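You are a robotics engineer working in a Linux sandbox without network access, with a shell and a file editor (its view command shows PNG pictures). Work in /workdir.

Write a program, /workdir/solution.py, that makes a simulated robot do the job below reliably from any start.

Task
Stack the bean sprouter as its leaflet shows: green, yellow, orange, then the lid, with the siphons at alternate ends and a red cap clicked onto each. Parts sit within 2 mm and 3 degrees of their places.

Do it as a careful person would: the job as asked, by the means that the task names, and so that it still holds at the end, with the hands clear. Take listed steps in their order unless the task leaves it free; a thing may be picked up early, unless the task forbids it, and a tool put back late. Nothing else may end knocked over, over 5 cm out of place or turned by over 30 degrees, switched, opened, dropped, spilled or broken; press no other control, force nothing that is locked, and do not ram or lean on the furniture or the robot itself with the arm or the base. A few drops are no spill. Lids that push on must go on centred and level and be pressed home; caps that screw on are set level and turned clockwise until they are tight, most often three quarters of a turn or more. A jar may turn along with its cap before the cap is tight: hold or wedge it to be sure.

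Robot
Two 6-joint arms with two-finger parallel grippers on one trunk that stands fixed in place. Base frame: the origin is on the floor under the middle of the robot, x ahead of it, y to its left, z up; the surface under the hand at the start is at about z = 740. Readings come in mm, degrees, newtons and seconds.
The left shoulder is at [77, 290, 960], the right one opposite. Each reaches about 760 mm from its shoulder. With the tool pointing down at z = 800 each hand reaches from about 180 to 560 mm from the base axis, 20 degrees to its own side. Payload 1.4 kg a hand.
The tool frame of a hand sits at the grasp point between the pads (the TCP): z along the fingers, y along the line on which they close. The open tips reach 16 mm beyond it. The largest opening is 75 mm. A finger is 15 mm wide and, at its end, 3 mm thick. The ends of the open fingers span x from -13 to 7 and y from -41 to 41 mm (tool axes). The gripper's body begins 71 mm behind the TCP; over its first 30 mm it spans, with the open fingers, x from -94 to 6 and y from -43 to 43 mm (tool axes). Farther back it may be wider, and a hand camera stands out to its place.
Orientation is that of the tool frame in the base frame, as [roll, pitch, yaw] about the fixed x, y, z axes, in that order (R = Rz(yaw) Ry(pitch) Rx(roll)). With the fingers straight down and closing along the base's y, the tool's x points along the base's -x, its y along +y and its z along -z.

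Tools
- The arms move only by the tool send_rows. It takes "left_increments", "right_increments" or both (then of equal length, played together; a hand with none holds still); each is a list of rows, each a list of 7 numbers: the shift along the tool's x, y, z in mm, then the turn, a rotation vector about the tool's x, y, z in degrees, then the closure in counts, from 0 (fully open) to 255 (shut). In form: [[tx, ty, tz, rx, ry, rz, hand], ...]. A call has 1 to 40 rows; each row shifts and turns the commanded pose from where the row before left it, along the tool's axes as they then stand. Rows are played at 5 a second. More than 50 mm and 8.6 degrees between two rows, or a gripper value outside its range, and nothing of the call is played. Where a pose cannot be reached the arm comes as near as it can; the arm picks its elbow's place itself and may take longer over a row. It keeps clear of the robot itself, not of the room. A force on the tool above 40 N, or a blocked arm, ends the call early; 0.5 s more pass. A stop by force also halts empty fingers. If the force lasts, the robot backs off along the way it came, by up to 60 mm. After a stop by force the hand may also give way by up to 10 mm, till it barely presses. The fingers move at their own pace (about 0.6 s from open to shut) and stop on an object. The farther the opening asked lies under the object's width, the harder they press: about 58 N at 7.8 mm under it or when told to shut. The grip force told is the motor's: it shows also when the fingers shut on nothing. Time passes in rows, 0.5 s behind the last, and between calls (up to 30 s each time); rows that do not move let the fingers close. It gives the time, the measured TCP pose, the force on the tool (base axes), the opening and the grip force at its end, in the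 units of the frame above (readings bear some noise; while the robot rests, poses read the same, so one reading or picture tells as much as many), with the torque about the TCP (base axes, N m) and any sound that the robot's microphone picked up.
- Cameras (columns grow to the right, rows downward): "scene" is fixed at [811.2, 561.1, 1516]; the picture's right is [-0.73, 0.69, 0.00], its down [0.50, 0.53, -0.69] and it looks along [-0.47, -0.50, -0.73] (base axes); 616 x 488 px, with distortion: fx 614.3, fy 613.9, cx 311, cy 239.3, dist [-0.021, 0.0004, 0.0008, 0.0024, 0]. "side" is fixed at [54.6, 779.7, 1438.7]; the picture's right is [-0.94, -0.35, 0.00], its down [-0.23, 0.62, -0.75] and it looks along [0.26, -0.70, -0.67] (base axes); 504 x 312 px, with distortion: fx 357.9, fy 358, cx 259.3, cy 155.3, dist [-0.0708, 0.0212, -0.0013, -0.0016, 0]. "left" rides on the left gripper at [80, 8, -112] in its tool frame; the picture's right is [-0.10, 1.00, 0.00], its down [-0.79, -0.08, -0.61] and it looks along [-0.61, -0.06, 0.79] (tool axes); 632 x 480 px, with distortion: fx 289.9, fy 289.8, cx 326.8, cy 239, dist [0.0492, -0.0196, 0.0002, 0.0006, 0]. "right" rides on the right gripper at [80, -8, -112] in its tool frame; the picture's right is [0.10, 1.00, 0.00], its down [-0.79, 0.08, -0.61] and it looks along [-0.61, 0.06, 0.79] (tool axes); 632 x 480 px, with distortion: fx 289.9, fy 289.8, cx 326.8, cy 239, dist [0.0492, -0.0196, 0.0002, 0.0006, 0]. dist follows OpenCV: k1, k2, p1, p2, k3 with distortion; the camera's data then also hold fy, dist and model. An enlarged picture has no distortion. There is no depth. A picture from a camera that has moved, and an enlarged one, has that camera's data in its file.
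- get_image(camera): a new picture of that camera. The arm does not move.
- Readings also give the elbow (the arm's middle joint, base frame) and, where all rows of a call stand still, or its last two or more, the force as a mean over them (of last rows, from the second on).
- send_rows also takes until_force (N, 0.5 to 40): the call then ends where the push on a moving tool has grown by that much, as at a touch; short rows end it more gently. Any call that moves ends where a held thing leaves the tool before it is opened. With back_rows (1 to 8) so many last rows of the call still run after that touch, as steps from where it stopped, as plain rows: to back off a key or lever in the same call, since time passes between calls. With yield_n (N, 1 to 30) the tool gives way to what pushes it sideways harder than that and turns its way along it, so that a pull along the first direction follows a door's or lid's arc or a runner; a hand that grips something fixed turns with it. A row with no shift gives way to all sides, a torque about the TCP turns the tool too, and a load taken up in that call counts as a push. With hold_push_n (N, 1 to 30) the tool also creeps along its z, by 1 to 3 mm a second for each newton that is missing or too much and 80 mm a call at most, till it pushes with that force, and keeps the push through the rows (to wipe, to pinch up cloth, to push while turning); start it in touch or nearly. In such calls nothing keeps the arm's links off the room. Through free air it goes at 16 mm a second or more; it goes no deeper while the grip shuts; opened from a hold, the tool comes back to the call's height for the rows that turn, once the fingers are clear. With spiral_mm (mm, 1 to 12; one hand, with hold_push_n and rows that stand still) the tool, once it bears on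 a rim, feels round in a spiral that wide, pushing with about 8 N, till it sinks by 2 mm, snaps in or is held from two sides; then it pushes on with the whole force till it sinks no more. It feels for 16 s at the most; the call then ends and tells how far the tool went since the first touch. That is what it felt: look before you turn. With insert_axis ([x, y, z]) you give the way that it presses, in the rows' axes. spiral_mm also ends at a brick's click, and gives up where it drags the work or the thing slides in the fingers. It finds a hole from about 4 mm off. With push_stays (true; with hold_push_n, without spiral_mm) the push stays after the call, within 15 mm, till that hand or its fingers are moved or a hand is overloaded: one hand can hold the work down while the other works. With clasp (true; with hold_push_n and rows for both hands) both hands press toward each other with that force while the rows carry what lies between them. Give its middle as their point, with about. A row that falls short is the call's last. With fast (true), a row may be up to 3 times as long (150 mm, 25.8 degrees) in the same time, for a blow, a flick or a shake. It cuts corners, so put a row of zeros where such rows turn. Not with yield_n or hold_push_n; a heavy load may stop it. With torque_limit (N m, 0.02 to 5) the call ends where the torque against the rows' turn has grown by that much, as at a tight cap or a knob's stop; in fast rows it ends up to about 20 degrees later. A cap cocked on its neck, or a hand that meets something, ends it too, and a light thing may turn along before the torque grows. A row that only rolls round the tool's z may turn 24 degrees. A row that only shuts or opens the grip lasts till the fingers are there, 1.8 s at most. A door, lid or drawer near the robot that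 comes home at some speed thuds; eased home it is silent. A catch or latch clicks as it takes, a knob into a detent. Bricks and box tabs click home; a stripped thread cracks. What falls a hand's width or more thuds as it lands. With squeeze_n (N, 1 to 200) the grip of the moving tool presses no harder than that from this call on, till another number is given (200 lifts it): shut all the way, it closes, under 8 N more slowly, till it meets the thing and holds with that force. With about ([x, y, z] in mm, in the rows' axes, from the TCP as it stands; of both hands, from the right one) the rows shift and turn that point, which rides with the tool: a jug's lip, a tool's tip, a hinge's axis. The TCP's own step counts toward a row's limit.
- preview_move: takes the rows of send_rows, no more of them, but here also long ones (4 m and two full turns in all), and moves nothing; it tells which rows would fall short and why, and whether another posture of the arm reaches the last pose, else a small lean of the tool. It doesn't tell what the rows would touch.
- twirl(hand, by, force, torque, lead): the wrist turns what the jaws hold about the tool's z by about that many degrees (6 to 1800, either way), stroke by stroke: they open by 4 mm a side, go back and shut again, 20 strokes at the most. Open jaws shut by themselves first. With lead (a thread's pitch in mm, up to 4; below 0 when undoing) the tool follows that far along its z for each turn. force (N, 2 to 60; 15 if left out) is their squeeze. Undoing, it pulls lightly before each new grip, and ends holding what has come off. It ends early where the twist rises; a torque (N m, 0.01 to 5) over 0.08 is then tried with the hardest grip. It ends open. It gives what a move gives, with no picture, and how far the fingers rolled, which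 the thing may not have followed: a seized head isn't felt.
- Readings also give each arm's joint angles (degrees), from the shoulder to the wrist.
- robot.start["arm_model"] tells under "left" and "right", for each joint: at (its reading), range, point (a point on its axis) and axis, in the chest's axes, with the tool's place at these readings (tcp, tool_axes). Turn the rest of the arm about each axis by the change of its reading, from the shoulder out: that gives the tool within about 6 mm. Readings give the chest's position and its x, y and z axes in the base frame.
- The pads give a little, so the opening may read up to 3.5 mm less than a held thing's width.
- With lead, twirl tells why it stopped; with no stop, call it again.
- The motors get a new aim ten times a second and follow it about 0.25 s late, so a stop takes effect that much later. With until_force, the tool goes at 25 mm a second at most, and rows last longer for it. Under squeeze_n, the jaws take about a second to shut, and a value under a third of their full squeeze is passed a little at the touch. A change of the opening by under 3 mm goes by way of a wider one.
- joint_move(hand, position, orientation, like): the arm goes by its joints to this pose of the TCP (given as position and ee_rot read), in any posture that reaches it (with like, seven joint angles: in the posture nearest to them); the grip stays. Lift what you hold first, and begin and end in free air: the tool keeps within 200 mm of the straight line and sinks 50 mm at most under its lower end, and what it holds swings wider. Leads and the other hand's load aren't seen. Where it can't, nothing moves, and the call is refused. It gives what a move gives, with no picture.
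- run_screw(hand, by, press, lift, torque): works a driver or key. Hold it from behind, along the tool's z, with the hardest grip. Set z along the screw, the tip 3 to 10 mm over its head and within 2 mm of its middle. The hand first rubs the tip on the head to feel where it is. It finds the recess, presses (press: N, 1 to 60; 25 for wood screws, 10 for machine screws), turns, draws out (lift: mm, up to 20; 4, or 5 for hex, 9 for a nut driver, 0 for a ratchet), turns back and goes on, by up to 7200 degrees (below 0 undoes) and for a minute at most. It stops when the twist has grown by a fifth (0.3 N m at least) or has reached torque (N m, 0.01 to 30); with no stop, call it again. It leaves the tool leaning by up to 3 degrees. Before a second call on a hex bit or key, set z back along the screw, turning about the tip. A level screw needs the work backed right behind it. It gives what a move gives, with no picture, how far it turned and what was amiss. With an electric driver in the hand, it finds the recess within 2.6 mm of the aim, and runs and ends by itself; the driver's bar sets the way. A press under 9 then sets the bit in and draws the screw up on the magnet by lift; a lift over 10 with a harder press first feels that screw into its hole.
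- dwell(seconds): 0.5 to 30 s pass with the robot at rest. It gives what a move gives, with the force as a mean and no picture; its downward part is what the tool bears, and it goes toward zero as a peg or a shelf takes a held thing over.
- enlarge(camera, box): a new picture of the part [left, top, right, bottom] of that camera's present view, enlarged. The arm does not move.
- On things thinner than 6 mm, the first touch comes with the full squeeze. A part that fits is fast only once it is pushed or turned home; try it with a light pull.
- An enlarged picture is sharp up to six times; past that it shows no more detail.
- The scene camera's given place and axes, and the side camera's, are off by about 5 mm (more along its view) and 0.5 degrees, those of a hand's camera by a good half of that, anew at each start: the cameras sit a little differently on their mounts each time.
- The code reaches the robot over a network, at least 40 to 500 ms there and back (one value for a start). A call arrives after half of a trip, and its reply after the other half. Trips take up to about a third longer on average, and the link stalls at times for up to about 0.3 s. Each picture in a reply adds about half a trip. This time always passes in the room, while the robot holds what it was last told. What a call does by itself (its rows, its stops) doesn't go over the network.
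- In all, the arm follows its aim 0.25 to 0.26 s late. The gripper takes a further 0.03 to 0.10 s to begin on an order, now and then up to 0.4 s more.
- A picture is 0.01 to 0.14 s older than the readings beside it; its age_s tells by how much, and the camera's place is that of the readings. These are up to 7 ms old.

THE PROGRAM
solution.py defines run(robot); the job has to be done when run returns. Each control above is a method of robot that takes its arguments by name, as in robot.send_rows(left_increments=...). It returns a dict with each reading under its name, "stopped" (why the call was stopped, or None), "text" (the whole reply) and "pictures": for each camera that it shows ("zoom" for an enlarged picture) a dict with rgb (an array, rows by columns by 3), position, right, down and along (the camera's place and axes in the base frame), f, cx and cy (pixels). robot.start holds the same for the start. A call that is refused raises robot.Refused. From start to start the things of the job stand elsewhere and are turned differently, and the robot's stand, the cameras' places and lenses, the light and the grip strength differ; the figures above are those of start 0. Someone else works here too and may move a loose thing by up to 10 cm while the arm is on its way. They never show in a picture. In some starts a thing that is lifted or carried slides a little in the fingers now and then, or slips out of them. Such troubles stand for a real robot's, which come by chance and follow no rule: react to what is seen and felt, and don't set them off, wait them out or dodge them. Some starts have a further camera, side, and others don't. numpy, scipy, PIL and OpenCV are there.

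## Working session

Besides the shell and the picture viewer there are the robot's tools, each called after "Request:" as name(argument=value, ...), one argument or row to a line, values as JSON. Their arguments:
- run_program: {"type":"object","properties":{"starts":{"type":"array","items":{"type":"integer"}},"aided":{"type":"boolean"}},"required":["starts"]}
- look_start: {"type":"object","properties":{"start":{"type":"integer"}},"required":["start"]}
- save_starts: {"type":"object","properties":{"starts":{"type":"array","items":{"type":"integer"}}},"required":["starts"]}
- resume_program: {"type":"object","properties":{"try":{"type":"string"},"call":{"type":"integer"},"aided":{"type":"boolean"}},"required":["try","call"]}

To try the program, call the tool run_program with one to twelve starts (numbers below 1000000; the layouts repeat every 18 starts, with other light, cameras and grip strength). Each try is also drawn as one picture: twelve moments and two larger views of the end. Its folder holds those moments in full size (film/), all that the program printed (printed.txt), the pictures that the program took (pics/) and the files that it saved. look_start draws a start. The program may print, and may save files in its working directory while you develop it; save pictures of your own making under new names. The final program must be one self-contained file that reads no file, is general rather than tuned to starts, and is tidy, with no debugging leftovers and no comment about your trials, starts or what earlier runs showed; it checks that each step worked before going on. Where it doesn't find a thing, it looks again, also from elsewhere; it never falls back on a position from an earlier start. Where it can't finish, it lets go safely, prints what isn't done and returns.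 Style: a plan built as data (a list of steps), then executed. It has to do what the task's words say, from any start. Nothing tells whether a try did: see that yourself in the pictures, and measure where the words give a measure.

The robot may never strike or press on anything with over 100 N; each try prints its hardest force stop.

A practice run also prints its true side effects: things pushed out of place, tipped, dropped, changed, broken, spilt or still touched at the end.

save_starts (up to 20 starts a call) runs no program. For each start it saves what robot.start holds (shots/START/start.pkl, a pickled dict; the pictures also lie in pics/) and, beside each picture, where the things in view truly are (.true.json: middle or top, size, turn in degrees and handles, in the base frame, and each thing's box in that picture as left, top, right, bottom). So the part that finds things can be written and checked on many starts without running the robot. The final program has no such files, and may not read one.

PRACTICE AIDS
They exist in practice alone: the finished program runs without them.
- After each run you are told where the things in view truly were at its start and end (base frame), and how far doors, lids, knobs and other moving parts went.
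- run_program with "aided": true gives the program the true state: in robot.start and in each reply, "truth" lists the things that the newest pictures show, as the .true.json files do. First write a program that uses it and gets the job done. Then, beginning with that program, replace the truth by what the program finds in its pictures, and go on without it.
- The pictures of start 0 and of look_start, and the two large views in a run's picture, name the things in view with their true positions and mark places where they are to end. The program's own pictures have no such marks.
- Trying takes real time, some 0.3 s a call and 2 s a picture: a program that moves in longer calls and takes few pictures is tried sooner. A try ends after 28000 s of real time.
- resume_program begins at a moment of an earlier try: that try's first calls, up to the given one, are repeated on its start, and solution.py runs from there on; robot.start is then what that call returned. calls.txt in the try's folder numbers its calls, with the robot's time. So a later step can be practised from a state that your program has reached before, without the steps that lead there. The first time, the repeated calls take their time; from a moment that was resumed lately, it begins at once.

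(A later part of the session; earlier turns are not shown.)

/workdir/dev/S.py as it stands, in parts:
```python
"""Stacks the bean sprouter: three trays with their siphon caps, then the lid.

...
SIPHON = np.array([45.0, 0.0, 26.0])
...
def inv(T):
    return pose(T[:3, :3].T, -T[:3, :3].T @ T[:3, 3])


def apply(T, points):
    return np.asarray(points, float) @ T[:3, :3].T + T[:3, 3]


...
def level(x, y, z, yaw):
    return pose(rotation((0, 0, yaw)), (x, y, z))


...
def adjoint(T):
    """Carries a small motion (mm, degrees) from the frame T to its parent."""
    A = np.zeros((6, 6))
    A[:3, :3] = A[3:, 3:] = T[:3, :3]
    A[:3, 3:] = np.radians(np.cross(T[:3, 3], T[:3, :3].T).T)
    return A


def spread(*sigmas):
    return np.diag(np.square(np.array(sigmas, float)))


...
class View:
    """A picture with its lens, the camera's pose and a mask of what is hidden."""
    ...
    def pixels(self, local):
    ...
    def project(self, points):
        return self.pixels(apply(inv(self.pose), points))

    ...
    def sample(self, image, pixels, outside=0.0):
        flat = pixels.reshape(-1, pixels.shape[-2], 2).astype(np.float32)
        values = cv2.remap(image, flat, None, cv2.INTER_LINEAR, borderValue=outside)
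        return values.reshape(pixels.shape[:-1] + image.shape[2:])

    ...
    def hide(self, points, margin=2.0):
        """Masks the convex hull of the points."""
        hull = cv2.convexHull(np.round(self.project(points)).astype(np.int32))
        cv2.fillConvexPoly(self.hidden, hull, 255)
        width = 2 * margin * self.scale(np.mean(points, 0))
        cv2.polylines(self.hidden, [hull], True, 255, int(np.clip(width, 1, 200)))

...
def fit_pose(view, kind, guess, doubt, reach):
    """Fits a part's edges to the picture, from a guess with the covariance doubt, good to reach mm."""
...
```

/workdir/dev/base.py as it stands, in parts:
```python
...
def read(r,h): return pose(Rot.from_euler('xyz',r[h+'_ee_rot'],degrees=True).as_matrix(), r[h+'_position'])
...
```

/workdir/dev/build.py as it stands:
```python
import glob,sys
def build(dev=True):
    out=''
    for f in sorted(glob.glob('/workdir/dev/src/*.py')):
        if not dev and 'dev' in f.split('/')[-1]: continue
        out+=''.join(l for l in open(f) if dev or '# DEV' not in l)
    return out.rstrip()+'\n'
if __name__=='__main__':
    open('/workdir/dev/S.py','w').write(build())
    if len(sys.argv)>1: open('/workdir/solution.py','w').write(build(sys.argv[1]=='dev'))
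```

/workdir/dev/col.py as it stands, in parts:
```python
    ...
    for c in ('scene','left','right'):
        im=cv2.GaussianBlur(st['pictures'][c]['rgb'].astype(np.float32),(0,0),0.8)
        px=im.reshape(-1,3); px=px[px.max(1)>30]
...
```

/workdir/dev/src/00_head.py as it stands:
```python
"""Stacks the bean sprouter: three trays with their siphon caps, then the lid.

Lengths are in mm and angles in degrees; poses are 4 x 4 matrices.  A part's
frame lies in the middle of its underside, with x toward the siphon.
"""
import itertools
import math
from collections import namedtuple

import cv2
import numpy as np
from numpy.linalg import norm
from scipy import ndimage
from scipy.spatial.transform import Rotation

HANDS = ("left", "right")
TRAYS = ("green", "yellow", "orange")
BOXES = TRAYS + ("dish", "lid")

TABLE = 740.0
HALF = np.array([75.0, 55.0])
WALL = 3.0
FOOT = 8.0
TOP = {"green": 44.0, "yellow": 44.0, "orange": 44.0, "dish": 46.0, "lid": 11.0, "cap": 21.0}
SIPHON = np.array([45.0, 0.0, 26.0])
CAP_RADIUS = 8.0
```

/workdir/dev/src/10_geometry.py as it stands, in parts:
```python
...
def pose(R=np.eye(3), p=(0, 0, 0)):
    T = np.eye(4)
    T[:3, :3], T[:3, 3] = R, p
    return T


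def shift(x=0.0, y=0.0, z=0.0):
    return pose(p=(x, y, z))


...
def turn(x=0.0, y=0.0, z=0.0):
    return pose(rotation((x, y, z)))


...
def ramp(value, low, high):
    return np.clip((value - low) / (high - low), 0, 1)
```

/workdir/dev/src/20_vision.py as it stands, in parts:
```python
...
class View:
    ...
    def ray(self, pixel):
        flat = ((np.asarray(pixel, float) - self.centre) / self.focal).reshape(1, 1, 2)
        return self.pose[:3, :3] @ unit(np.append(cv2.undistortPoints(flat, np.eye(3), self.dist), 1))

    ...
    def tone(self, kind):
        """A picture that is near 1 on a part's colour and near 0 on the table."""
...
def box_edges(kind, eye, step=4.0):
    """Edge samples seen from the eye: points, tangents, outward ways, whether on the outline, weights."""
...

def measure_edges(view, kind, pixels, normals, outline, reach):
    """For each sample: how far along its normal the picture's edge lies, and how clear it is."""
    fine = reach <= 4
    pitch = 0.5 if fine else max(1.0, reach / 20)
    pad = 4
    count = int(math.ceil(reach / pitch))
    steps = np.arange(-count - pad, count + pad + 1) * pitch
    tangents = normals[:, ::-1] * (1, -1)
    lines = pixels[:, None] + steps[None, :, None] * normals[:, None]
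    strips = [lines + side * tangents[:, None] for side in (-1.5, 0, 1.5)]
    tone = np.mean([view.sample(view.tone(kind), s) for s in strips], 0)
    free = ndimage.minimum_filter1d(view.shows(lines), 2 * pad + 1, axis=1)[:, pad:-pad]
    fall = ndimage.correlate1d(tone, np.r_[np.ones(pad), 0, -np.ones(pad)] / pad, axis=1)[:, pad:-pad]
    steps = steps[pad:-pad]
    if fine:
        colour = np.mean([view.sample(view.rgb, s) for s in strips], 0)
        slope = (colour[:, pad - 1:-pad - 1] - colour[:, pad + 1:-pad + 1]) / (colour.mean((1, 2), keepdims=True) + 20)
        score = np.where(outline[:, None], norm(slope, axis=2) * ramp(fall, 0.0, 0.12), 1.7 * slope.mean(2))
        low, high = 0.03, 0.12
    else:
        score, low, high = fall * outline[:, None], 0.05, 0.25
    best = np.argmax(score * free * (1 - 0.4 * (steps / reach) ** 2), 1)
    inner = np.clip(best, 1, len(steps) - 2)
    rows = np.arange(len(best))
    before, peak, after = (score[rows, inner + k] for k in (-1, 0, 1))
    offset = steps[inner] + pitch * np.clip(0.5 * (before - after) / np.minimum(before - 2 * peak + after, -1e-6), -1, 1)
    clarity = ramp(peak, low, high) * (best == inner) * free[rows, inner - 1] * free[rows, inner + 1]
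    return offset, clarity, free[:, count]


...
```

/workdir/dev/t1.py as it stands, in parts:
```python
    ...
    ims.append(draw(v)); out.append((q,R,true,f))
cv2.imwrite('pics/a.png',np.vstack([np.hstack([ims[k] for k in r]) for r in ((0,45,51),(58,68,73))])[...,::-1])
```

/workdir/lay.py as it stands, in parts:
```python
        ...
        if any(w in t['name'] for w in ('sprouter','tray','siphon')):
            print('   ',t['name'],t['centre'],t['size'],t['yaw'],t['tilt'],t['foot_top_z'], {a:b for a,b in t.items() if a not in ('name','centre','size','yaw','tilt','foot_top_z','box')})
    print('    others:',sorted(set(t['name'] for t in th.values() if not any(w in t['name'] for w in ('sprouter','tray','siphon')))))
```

```bash
cd /workdir; cat > dev/util.py <<'E'
import sys; sys.path.insert(0,'/workdir/dev')
import pickle, json, glob, time
from S import *
import base
np.set_printoptions(precision=2,suppress=True,linewidth=200)
def draw(v,k=1,im=None):
    if im is None: im=cv2.resize(v.rgb.astype(np.uint8),None,fx=k,fy=k,interpolation=cv2.INTER_CUBIC)
    px,n,o,hit,free=v.debug[:5]
    for p,h,f in zip(px,hit,free):
        if f: cv2.circle(im,tuple(((p+.5)*k-.5).round().astype(int)),1,(0,255,255) if h else (255,0,255),-1)
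    return im
def mont(ims,n,f='pics/a.png',sc=1):
    h=max(i.shape[0] for i in ims); w=max(i.shape[1] for i in ims)
    M=np.zeros((h*((len(ims)+n-1)//n),w*n,3),np.uint8)
    for k,i in enumerate(ims): M[k//n*h:k//n*h+i.shape[0],k%n*w:k%n*w+i.shape[1]]=i
    cv2.imwrite('/workdir/'+f,cv2.resize(M,None,fx=sc,fy=sc,interpolation=cv2.INTER_AREA)[...,::-1])
def loadpic(f):
    p=json.load(open(f.replace('.png','.json'))); p['rgb']=cv2.imread(f)[...,::-1].copy(); return p
NAMES={'green seed tray':'green','yellow seed tray':'yellow','orange seed tray':'orange','sprouter drip dish':'dish','sprouter lid':'lid','siphon cap':'cap','sprouter leaflet':'leaflet'}
def start(s):
    st=pickle.load(open(f'/workdir/shots/{s}/start.pkl','rb')); th={}
    for f in glob.glob(f'/workdir/shots/{s}/pics/*.true.json'):
        for t in json.load(open(f))['things']: th[(t['name'],tuple(t['centre']))]=t
    return st,things(th.values())
def things(ts):
    out={'cap':[]}
    for t in ts:
        k=NAMES.get(t['name']); T=level(*t['centre'][:2],t['foot_top_z'][0],t['yaw'])
        if k=='cap': out[k].append(T)
        elif k: out[k]=T
    return out
E
cat > dev/t2.py <<'E'
from util import *
from scipy.optimize import minimize, least_squares
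d='runs/005_start6/pics/'
for a,b in (('090_right','091_zoom'),('082_right','083_zoom'),('094_left','095_zoom'),('064_left','066_zoom')):
    A=View(loadpic(d+a+'.png')); B=View(loadpic(d+b+'.png'))
    g=np.stack(np.meshgrid(np.arange(20,600,3.),np.arange(20,460,3.)),-1)
    loc=np.concatenate([(g-B.centre)/B.focal,np.ones(g.shape[:2]+(1,))],-1)*100
    z=B.sample(cv2.GaussianBlur(B.rgb,(0,0),3),g).mean(2); u=A.pixels(loc)
    best=max((np.corrcoef(z.ravel(),A.sample(A.rgb,u+[dx,dy]).mean(2).ravel())[0,1],dx,dy) for dx in np.arange(-1,1.01,.1) for dy in np.arange(-1,1.01,.1))
    print(a,B.focal[0]/A.focal[0],np.round(best,3))
L=pickle.load(open('runs/004_start6/log.pkl','rb'))
ims=[]; rays=[]
for i in (2,106,104,90,142,150,152,154,156,158):
    e=L[i]; v=View(e[2]['pic']); R=base.read(e[2]['last'],'left')
    for s in (-1,1): v.hide(apply(R,[[6,s*37,17],[6,s*42,17],[6,s*68,-60],[6,s*37,-70],[-60,s*37,-60],[-6,s*37,17]]),3)
    t=[x for x in e[2]['truth'] if 'green' in x['name']][0]
    G=level(*t['centre'][:2],740,t['yaw'])
    A=adjoint(inv(G)@v.pose); C=A@spread(8,8,8,3,3,3)@A.T
    f=fit_pose(v,'green',G,C,25)
    px,n,o,hit,free,pts,outl,res,push=v.debug
    mm=res/norm(push,axis=1); s=''
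    for key in sorted(set((round(p[0]) if abs(p[0])in(72,75) and abs(p[1])<53 else 0, round(p[1]) if abs(p[1]) in (52,55) and abs(p[0])<72 else 0, round(p[2])) for p in pts)):
        if key[0]==0 and key[1]==0: continue
        m=free&(np.round(pts[:,2])==key[2])&((pts[:,0]==key[0]) if key[0] else (pts[:,1]==key[1]))
        if m.sum()>5: s+=f' {key}:{np.median(mm[m]):.2f}'
    print(i,(inv(f.pose)@v.pose)[:3,3].round(0),s)
    v.pose=inv(f.pose)@v.pose
    c=v.project(SIPHON).round().astype(int); k=10
    if c[1]<18: continue
    crop=cv2.resize(v.rgb[c[1]-18:c[1]+18,c[0]-18:c[0]+18].astype(np.uint8),None,fx=k,fy=k,interpolation=cv2.INTER_CUBIC)
    for z in (11,26):
        an=np.linspace(0,6.28,16); P=np.c_[45+4*np.cos(an),4*np.sin(an),an*0+z]
        for p in v.project(P): cv2.circle(crop,tuple(((p-c+18+.5)*k).astype(int)),2,(255,0,0),-1)
    ims.append(crop)
mont(ims,5)
E
python3 dev/t2.py
```

```text
090_right 5.280441531562608 [ 0.99 -0.    0.2 ]
082_right 4.7640565712314595 [0.97 0.1  0.1 ]
094_left 8.007588823732322 [0.95 0.1  0.1 ]
064_left 10.093135563987582 [ 0.93 -0.    0.2 ]
2 [ -4.  35. 225.]  (-75, 0, 44):-0.09 (-72, 0, 44):-0.22 (0, -55, 44):-0.04 (0, -52, 44):-0.09 (72, 0, 44):-0.10 (75, 0, 44):-0.09
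106 [-26.  -1. 229.]  (0, -55, 44):-0.13 (0, -52, 44):-0.12 (0, 52, 44):0.04 (0, 55, 44):0.01 (72, 0, 44):-0.09 (75, 0, 44):-0.07
104 [-26.  15. 227.]  (0, -55, 44):-0.06 (0, -52, 44):-0.12 (0, 52, 44):-0.02 (0, 55, 44):-0.03 (72, 0, 44):-0.10 (75, 0, 44):-0.08
90 [ 13.  31. 225.]  (-75, 0, 44):-0.09 (-72, 0, 44):-0.16 (0, -55, 44):-0.07 (0, -52, 44):-0.12 (0, 52, 44):-0.53 (72, 0, 44):-0.15 (75, 0, 44):-0.18
142 [ -1.  30. 354.]  (-75, 0, 44):-0.11 (-72, 0, 44):-0.36 (0, -55, 44):-0.05 (0, -52, 44):-0.08 (72, 0, 44):-0.22 (75, 0, 44):-0.12
150 [ 15.  82. 195.]  (-75, 0, 44):-0.05 (-72, 0, 44):-0.12 (0, -55, 44):-0.08 (0, -52, 44):-0.16 (0, 52, 44):-0.19 (0, 55, 8):0.07 (0, 55, 44):-0.29 (72, 0, 44):-0.14 (75, 0, 44):-0.06
152 [  3. 178. 290.]  (-75, 0, 44):-0.32 (-72, 0, 44):-0.16 (0, -55, 44):0.15 (0, -52, 44):-0.11 (0, 52, 44):-0.03 (0, 55, 8):0.58 (0, 55, 44):-0.17 (72, 0, 44):-2.16 (75, 0, 44):-0.37
154 [-105.   60.  286.]  (-75, 0, 8):-0.92 (-75, 0, 44):-0.14 (-72, 0, 44):-0.14 (0, -55, 44):0.02 (0, -52, 44):-0.21 (0, 52, 44):0.00 (0, 55, 8):0.20 (72, 0, 44):-0.04 (75, 0, 44):-0.17
156 [134. 102. 285.]  (-75, 0, 44):-0.04 (-72, 0, 44):-0.02 (0, -55, 44):-0.02 (0, -52, 44):-0.12 (0, 52, 44):-0.17 (0, 55, 8):0.02 (0, 55, 44):-0.14 (72, 0, 44):-0.29 (75, 0, 8):-0.33 (75, 0, 44):-0.09
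158 [ 26.  22. 283.]  (-75, 0, 44):-0.10 (-72, 0, 44):-0.22 (0, -55, 44):-0.08 (0, -52, 44):-0.13 (72, 0, 44):-0.23 (75, 0, 44):-0.12
```

View /workdir/pics/a.png

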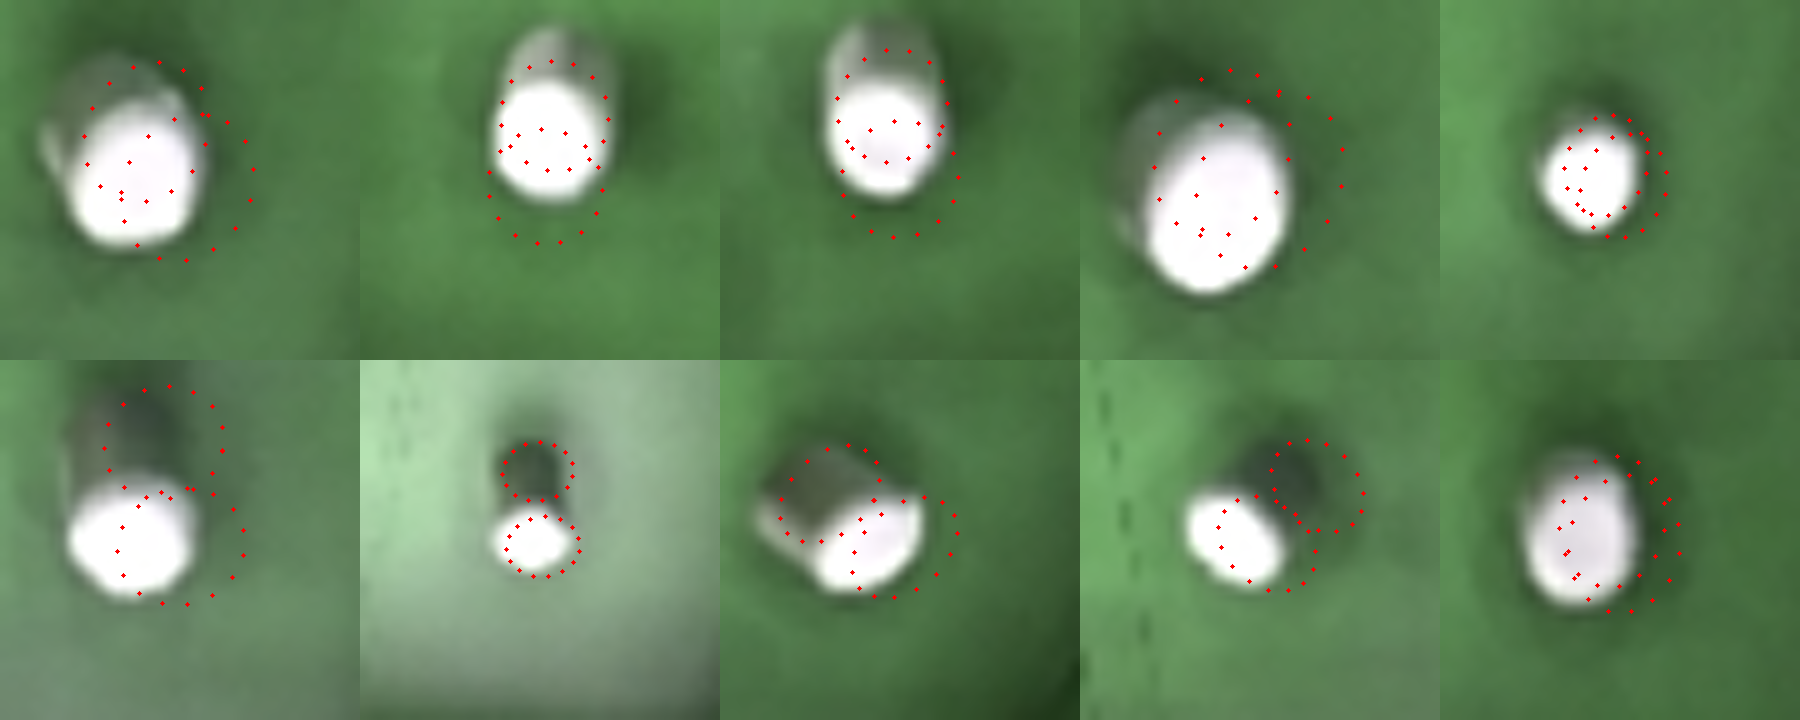

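```bash
cd /workdir; python3 - <<'E'
s=open('dev/src/20_vision.py').read()
s=s.replace('''def measure_edges(''','''def cap_edges(kind, eye):
    """Samples of a cap's outline, in the form of box_edges."""
    up = np.array([0.0, 0.0, 1.0])
    ahead = math.atan2(eye[1], eye[0])
    angles = ahead + np.radians(np.arange(3, 360, 6))
    radial = np.stack([np.cos(angles), np.sin(angles), 0 * angles], 1)
    faces = [0 * radial - up, radial, radial + 0.8 * up, 0 * radial + up]
    edges = []
    for (radius, height), lower, upper in zip(CAP_PROFILE, faces, faces[1:]):
        points = radius * radial + height * up
        on = np.sum((eye - points) * lower, 1) * np.sum((eye - points) * upper, 1) < 0
        edges.append([points[on], np.cross(up, radial)[on], (lower + upper)[on]])
    if norm(eye[:2]) > 2 * CAP_RADIUS:
        for side in (-1, 1):
            angle = ahead + side * math.acos(CAP_RADIUS / norm(eye[:2]))
            out = np.tile([math.cos(angle), math.sin(angle), 0], (20, 1))
            edges.append([CAP_RADIUS * out + np.linspace(1, 17, 20)[:, None] * up, 0 * out + up, out])
    points, tangents, outward = (np.concatenate(column) for column in zip(*edges))
    return points, tangents, outward, np.ones(len(points), bool), np.ones(len(points))


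def measure_edges(''')
open('dev/src/20_vision.py','w').write(s)
s=open('dev/src/00_head.py').read()
s=s.replace("CAP_RADIUS = 8.0\n","CAP_RADIUS = 8.0\nCAP_PROFILE = ((8.0, 0.0), (8.0, 18.5), (6.0, 21.0))\n").replace('45.0, 0.0, 26.0','42.0, 0.0, 25.0')
open('dev/src/00_head.py','w').write(s)
E
python3 dev/build.py
cat > dev/t3.py <<'E'
from util import *
L=pickle.load(open('runs/004_start6/log.pkl','rb'))
A_=np.zeros((3,3));b_=np.zeros(3)
for i in (2,106,104,90,142,150,154,156,158):
    e=L[i]; v=View(e[2]['pic']); R=base.read(e[2]['last'],'left')
    for s in (-1,1): v.hide(apply(R,[[6,s*37,17],[6,s*42,17],[6,s*68,-60],[6,s*37,-70],[-60,s*37,-60],[-6,s*37,17]]),3)
    G=things(e[2]['truth'])['green']
    A=adjoint(inv(G)@v.pose); C=A@spread(8,8,8,3,3,3)@A.T
    f=fit_pose(v,'green',G,C,25); v.pose=inv(f.pose)@v.pose
    c=v.project(SIPHON).round().astype(int)
    w=ramp(v.rgb[c[1]-14:c[1]+15,c[0]-14:c[0]+15,2],150,210); cy,cx=ndimage.center_of_mass(w)
    r=v.ray(c-14+np.array([cx,cy])); P=np.eye(3)-np.outer(r,r); A_+=P; b_+=P@v.pose[:3,3]
print('siphon',np.linalg.solve(A_,b_))
# mean finger pictures
ims=[]
for h in HANDS:
    acc=[]; 
    for s in range(18):
        st,_=start(s); p=st['pictures'][h]; im=p['rgb'].astype(float)
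        acc.append((im.max(2)<110)&(im[...,0]<1.15*im[...,2]+6)&(im[...,1]<1.15*im[...,2]+6))
    v=View(p); v.pose=inv(base.read(st,h))@v.pose; print(v.pose)
    m=np.mean(acc,0)
    cs,_=cv2.findContours((m>.5).astype(np.uint8),cv2.RETR_EXTERNAL,cv2.CHAIN_APPROX_NONE)
    c=cv2.approxPolyDP(max(cs,key=len),1.5,True)[:,0]
    o=[]
    for u in c:
        r=v.ray(u); x0=3; P=v.pose[:3,3]+r*(x0-v.pose[0,3])/r[0]; o.append(f'{u}->{P[1:].round(0)}')
    print(' '.join(o))
    ims.append(np.repeat((m*255).astype(np.uint8)[...,None],3,2))
L=pickle.load(open('runs/005_start6/log.pkl','rb'))
Z=[e for e in L if e[0]=='pic' and 'dist' not in e[2]['pic']]
for e,G in ((Z[-3],level(416,16,740,0)),(Z[-2],None),(Z[-1],shift(378,-15,908)@turn(x=30)@shift(z=-10.5))):
    v=View(e[2]['pic']); R=base.read(e[2]['last'],'right')
    if G is None: G=R@shift(z=22)@turn(y=180)
    cy,cx=ndimage.center_of_mass(v.tone('cap')>.5); m=apply(G,(0,0,10)); G[:3,3]+=v.pose[:3,3]+v.ray((cx,cy))*norm(m-v.pose[:3,3])-m
    f=fit_pose(v,'cap',G,spread(9,9,9,6,6,.01),4)
    print(f.support,f.seen,(inv(R)@f.pose)[:3,2:].T.ravel(),f.pose[:3,3], np.sqrt(np.diag(np.linalg.inv(f.information+np.linalg.inv(spread(9,9,9,6,6,.01))))))
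    im=draw(v)
    for r,z in CAP_PROFILE[1:]+((4.5,0),):
        an=np.linspace(0,6.28,30)
        for p in v.project(apply(f.pose,np.c_[r*np.cos(an),r*np.sin(an),an*0+z])): cv2.circle(im,tuple(p.round().astype(int)),1,(255,255,0),-1)
    ims.append(im)
mont(ims,3)
E
python3 dev/t3.py
```

```text
siphon [41.89 -0.25 25.52]
[[  -0.1    -0.79   -0.61   79.68]
 [   1.     -0.08   -0.06    7.34]
 [  -0.     -0.61    0.79 -111.66]
 [   0.      0.      0.      1.  ]]
[631 244]->[109. -29.] [622 235]->[110. -24.] [618 236]->[108. -24.] [615 233]->[108. -22.] [614 235]->[107. -23.] [605 234]->[105. -22.] [605 242]->[101. -27.] [596 249]->[ 96. -30.] [601 252]->[ 97. -32.] [601 256]->[ 95. -34.] [604 258]->[ 95. -35.] [600 260]->[ 94. -36.] [604 262]->[ 94. -37.] [600 264]->[ 92. -38.] [608 272]->[ 92. -42.] [606 275]->[ 91. -43.] [598 275]->[ 88. -43.] [597 272]->[ 89. -41.] [589 270]->[ 87. -40.] [588 267]->[ 88. -39.] [584 266]->[ 87. -38.] [584 264]->[ 88. -37.] [582 265]->[ 87. -38.] [579 261]->[ 87. -36.] [581 265]->[ 86. -38.] [577 266]->[ 85. -38.] [580 269]->[ 85. -39.] [577 271]->[ 84. -40.] [576 279]->[ 81. -44.] [567 276]->[ 79. -42.] [566 279]->[ 78. -43.] [565 276]->[ 79. -42.] [564 279]->[ 78. -43.] [558 277]->[ 76. -42.] [544 280]->[ 72. -43.] [541 285]->[ 69. -45.] [546 284]->[ 71. -45.] [548 287]->[ 71. -46.] [553 288]->[ 72. -47.] [548 290]->[ 70. -48.] [552 290]->[ 71. -48.] [558 284]->[ 75. -45.] [561 284]->[ 75. -45.] [562 287]->[ 75. -47.] [562 283]->[ 76. -45.] [571 283]->[ 79. -45.] [577 287]->[ 79. -47.] [578 284]->[ 80. -46.] [592 283]->[ 84. -46.] [592 281]->[ 85. -45.] [599 286]->[ 86. -47.] [603 286]->[ 87. -47.] [603 283]->[ 87. -46.] [609 285]->[ 89. -47.] [607 284]->[ 88. -46.] [609 282]->[ 89. -46.] [612 284]->[ 90. -47.] [614 282]->[ 91. -46.]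 [616 284]->[ 91. -47.] [614 285]->[ 90. -47.] [616 284]->[ 91. -47.] [621 287]->[ 91. -48.] [615 290]->[ 89. -49.] [617 293]->[ 88. -50.] [599 291]->[ 84. -49.] [600 294]->[ 84. -50.] [597 295]->[ 83. -51.] [595 293]->[ 83. -50.] [597 291]->[ 84. -49.] [577 293]->[ 78. -49.] [577 295]->[ 77. -50.] [553 296]->[ 70. -50.] [566 300]->[ 73. -52.] [553 301]->[ 69. -52.] [546 304]->[ 67. -53.] [530 294]->[ 64. -49.] [532 296]->[ 64. -50.] [529 298]->[ 63. -50.] [530 301]->[ 63. -51.] [527 302]->[ 62. -52.] [516 289]->[ 61. -46.] [488 271]->[ 56. -38.] [436 231]->[ 46. -13.] [409 200]->[41. 14.] [405 201]->[39. 13.] [402 199]->[38. 15.] [401 216]->[34.  0.] [404 247]->[ 31. -22.] [414 299]->[ 29. -48.] [417 336]->[ 26. -62.] [345 340]->[  6. -62.] [335 346]->[  2. -64.] [335 362]->[  2. -69.] [332 363]->[  2. -69.] [335 368]->[  2. -70.] [330 376]->[  1. -72.] [311 376]->[ -4. -72.] [310 378]->[ -4. -73.] [288 377]->[-10. -72.] [283 380]->[-12. -73.] [271 381]->[-15. -73.] [269 379]->[-16. -72.] [257 383]->[-19. -73.] [254 369]->[-20. -69.] [257 319]->[-23. -52.] [256 221]->[-35.   6.] [248 210]->[-41.  17.] [243 213]->[-43.  14.] [222 242]->[-47.  -9.] [124 334]->[-66. -55.] [117 345]->[-66. -59.] [119 348]->[-65. -60.] [116 349]->[-66. -60.] [119 349]->[-65. -60.] [121 354]->[-63. -62.] [120 351]->[-64. -61.] [122 350]->[-63. -61.] [133 361]->[-58. -64.] [135 368]->[-56. -67.] [144 377]->[-52. -70.] [145 375]->[-52. -69.] [162 393]->[-44. -74.] [161 389]->[-45. -73.] [164 386]->[-45. -72.] [172 397]->[-41. -76.] [171 391]->[-42. -74.] [165 385]->[-44. -72.] [166 383]->[-44. -72.] [178 392]->[-40. -74.] [182 390]->[-39. -74.] [181 388]->[-40. -73.] [184 385]->[-39. -73.] [192 391]->[-36. -74.] [187 401]->[-36. -77.] [186 411]->[-36. -79.] [183 413]->[-36. -80.] [183 410]->[-37.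 -79.] [178 408]->[-38. -78.] [184 414]->[-36. -80.] [181 420]->[-36. -81.] [179 420]->[-37. -81.] [181 423]->[-36. -82.] [175 428]->[-37. -83.] [174 431]->[-37. -83.] [176 432]->[-36. -84.] [170 433]->[-38. -84.] [172 436]->[-37. -85.] [175 436]->[-36. -85.] [174 442]->[-36. -86.] [172 442]->[-36. -86.] [172 438]->[-37. -85.] [168 445]->[-37. -86.] [169 447]->[-37. -87.] [173 446]->[-36. -87.] [171 445]->[-36. -86.] [175 442]->[-36. -86.] [184 441]->[-34. -86.] [186 438]->[-33. -85.] [189 442]->[-32. -86.] [187 443]->[-33. -86.] [197 446]->[-30. -87.] [195 451]->[-30. -88.] [193 449]->[-31. -87.] [193 456]->[-30. -89.] [196 459]->[-29. -89.] [198 455]->[-29. -89.] [199 458]->[-29. -89.] [205 458]->[-27. -89.] [209 454]->[-27. -88.] [224 449]->[-23. -88.] [234 456]->[-21. -89.] [249 456]->[-17. -89.] [250 462]->[-17. -90.] [255 462]->[-16. -90.] [263 467]->[-14. -91.] [261 471]->[-14. -92.] [254 475]->[-16. -93.] [254 479]->[-15. -93.] [421 479]->[ 19. -94.] [419 472]->[ 19. -93.] [408 464]->[ 17. -91.] [409 459]->[ 18. -91.] [412 458]->[ 18. -90.] [407 450]->[ 17. -89.] [439 449]->[ 24. -89.] [444 447]->[ 25. -89.] [446 443]->[ 26. -88.] [455 442]->[ 28. -88.] [458 438]->[ 29. -87.] [467 438]->[ 31. -87.] [472 444]->[ 31. -88.] [489 443]->[ 35. -88.] [488 446]->[ 34. -89.] [495 447]->[ 36. -89.] [495 442]->[ 36. -88.] [501 442]->[ 37. -88.] [500 437]->[ 38. -87.] [495 431]->[ 37. -86.] [496 428]->[ 38. -85.] [488 421]->[ 37. -84.] [504 416]->[ 40. -83.] [507 412]->[ 41. -82.] [506 409]->[ 42. -82.] [510 402]->[ 43. -80.] [510 397]->[ 44. -79.] [502 401]->[ 41. -80.] [503 393]->[ 43. -78.] [500 388]->[ 42. -77.] [498 396]->[ 41. -79.] [494 394]->[ 40. -78.] [492 385]->[ 41. -76.] [499 373]->[ 44. -73.] [497 375]->[ 43. -74.] [493 370]->[ 43. -72.] [495 367]->[ 44. -72.]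 [509 366]->[ 47. -72.] [511 360]->[ 48. -70.] [508 362]->[ 47. -71.] [503 362]->[ 46. -70.] [502 360]->[ 46. -70.] [497 364]->[ 44. -71.] [496 361]->[ 45. -70.] [490 360]->[ 43. -70.] [492 357]->[ 44. -69.] [506 353]->[ 48. -68.] [509 348]->[ 49. -67.] [525 350]->[ 53. -67.] [533 347]->[ 56. -67.] [536 349]->[ 56. -67.] [550 349]->[ 59. -67.] [554 351]->[ 60. -68.] [553 354]->[ 59. -69.] [564 355]->[ 62. -69.] [564 364]->[ 60. -72.] [559 361]->[ 60. -71.] [557 356]->[ 60. -69.] [549 366]->[ 56. -72.] [546 363]->[ 56. -71.] [545 365]->[ 56. -72.] [548 365]->[ 56. -72.] [549 368]->[ 56. -72.] [539 384]->[ 52. -76.] [542 379]->[ 53. -75.] [544 381]->[ 53. -76.] [549 374]->[ 55. -74.] [550 368]->[ 56. -72.] [558 361]->[ 59. -71.] [560 364]->[ 59. -72.] [571 364]->[ 62. -72.] [562 350]->[ 62. -68.] [565 347]->[ 63. -67.] [565 342]->[ 64. -66.] [562 340]->[ 64. -65.] [566 339]->[ 65. -65.] [571 342]->[ 66. -66.] [571 339]->[ 66. -65.] [574 342]->[ 66. -66.] [572 338]->[ 67. -64.] [579 338]->[ 68. -65.] [571 338]->[ 66. -64.] [564 334]->[ 65. -63.] [564 325]->[ 67. -60.] [607 321]->[ 79. -60.] [612 327]->[ 79. -62.] [616 327]->[ 80. -62.] [615 323]->[ 80. -61.] [622 322]->[ 82. -60.] [628 329]->[ 82. -63.] [631 329]->[ 83. -63.] [631 296]->[ 91. -52.] [629 295]->[ 91. -51.] [631 294]->[ 92. -51.] [631 289]->[ 93. -49.] [621 287]->[ 91. -48.] [622 284]->[ 92. -47.] [631 283]->[ 95. -47.]
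[[   0.1    -0.79   -0.61   79.74]
 [   1.      0.08    0.06   -7.34]
 [   0.     -0.61    0.79 -111.72]
 [   0.      0.      0.      1.  ]]
[ 92 351]->[-62. -68.] [ 92 355]->[-61. -69.] [ 95 355]->[-60. -69.] [ 93 364]->[-59. -72.] [109 379]->[-53. -75.] [110 382]->[-53. -76.] [108 384]->[-53. -76.] [110 383]->[-53. -76.] [124 401]->[-47. -80.] [125 405]->[-47. -81.] [122 407]->[-47. -81.] [126 408]->[-46. -82.] [125 411]->[-46. -82.] [120 412]->[-47. -82.] [117 409]->[-48. -82.] [117 412]->[-47. -83.] [119 411]->[-47. -82.] [120 415]->[-47. -83.] [124 413]->[-46. -83.] [123 420]->[-45. -84.] [126 421]->[-45. -84.] [126 424]->[-44. -85.] [129 421]->[-44. -84.] [133 423]->[-43. -85.] [129 426]->[-43. -85.] [129 429]->[-43. -86.] [134 425]->[-43. -85.] [138 428]->[-41. -86.] [126 440]->[-43. -88.] [126 442]->[-43. -88.] [133 442]->[-41. -88.] [135 447]->[-40. -89.] [127 448]->[-42. -89.] [130 450]->[-41. -90.] [125 456]->[-41. -91.] [123 455]->[-42. -90.] [134 464]->[-39. -92.] [132 466]->[-39. -92.] [134 471]->[-38. -93.] [137 466]->[-38. -92.] [134 464]->[-39. -92.] [136 459]->[-39. -91.] [142 465]->[-37. -92.] [142 469]->[-37. -93.] [148 466]->[-36. -92.] [149 471]->[-36. -93.] [155 472]->[-34. -93.] [157 476]->[-34. -94.] [160 476]->[-33. -94.] [167 469]->[-32. -93.] [167 475]->[-32. -94.] [170 475]->[-31. -94.] [170 479]->[-31. -94.] [175 479]->[-30. -94.] [176 476]->[-30. -94.] [178 479]->[-29. -94.] [398 479]->[ 15. -93.] [396 472]->[ 15. -92.] [391 469]->[ 14. -92.] [390 465]->[ 14. -91.] [422 458]->[ 22. -89.] [427 454]->[ 23. -89.] [439 454]->[ 26. -89.] [438 456]->[ 25. -89.] [447 457]->[ 27. -89.] [451 461]->[ 28. -90.] [455 459]->[ 29. -89.] [458 463]->[ 30. -90.] [460 462]->[ 30. -90.] [464 448]->[ 32. -87.] [457 444]->[ 31. -86.] [459 443]->[ 31. -86.] [458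 440]->[ 31. -86.] [462 439]->[ 32. -85.] [454 436]->[ 31. -85.] [457 431]->[ 32. -84.] [468 433]->[ 34. -84.] [472 431]->[ 35. -84.] [470 424]->[ 36. -82.] [474 421]->[ 37. -81.] [467 399]->[ 37. -76.] [467 385]->[ 39. -73.] [463 382]->[ 38. -72.] [470 371]->[ 41. -69.] [481 361]->[ 46. -65.] [483 354]->[ 47. -63.] [533 355]->[ 63. -62.] [540 347]->[ 67. -59.] [535 345]->[ 66. -59.] [527 330]->[ 67. -53.] [505 308]->[ 64. -44.] [433 243]->[48. -9.] [407 211]->[42. 16.] [405 211]->[41. 16.] [401 218]->[38.  9.] [398 230]->[34. -1.] [398 257]->[ 30. -21.] [400 261]->[ 30. -23.] [400 315]->[ 25. -51.] [398 317]->[ 24. -52.] [400 333]->[ 23. -58.] [398 342]->[ 22. -61.] [401 345]->[ 23. -62.] [401 377]->[ 21. -71.] [399 380]->[ 20. -72.] [401 381]->[ 20. -73.] [399 384]->[ 20. -73.] [384 385]->[ 16. -74.] [325 380]->[ -0. -73.] [323 378]->[ -1. -73.] [323 350]->[ -1. -65.] [316 344]->[ -3. -63.] [239 340]->[-25. -63.] [236 334]->[-26. -61.] [244 281]->[-29. -40.] [248 269]->[-29. -34.] [253 218]->[-33.  -1.] [251 206]->[-36.   9.] [253 201]->[-36.  13.] [250 198]->[-38.  16.] [224 228]->[-44. -11.] [152 280]->[-58. -42.] [140 291]->[-60. -47.] [134 293]->[-61. -48.] [136 294]->[-60. -49.] [120 310]->[-62. -55.] [116 316]->[-62. -57.] [117 319]->[-61. -58.] [108 329]->[-61. -62.] [107 334]->[-61. -63.] [104 334]->[-62. -63.] [ 97 347]->[-61. -67.]
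0.96 1.0 [-0.04 -0.   -1.   -2.41  0.84 67.08] [419.48  17.87 733.82] [0.25 0.05 0.62 0.22 0.67 0.01]
0.6 1.0 [ 0.    0.02 -1.   -5.02  2.27 29.27] [421.36  17.63 819.03] [0.28 0.08 0.59 0.32 0.92 0.01]
0.61 1.0 [-0.01 -0.09 -1.    7.94 -1.17 27.46] [371.82  -8.42 894.47] [0.47 1.71 0.89 1.83 0.7  0.01]
```

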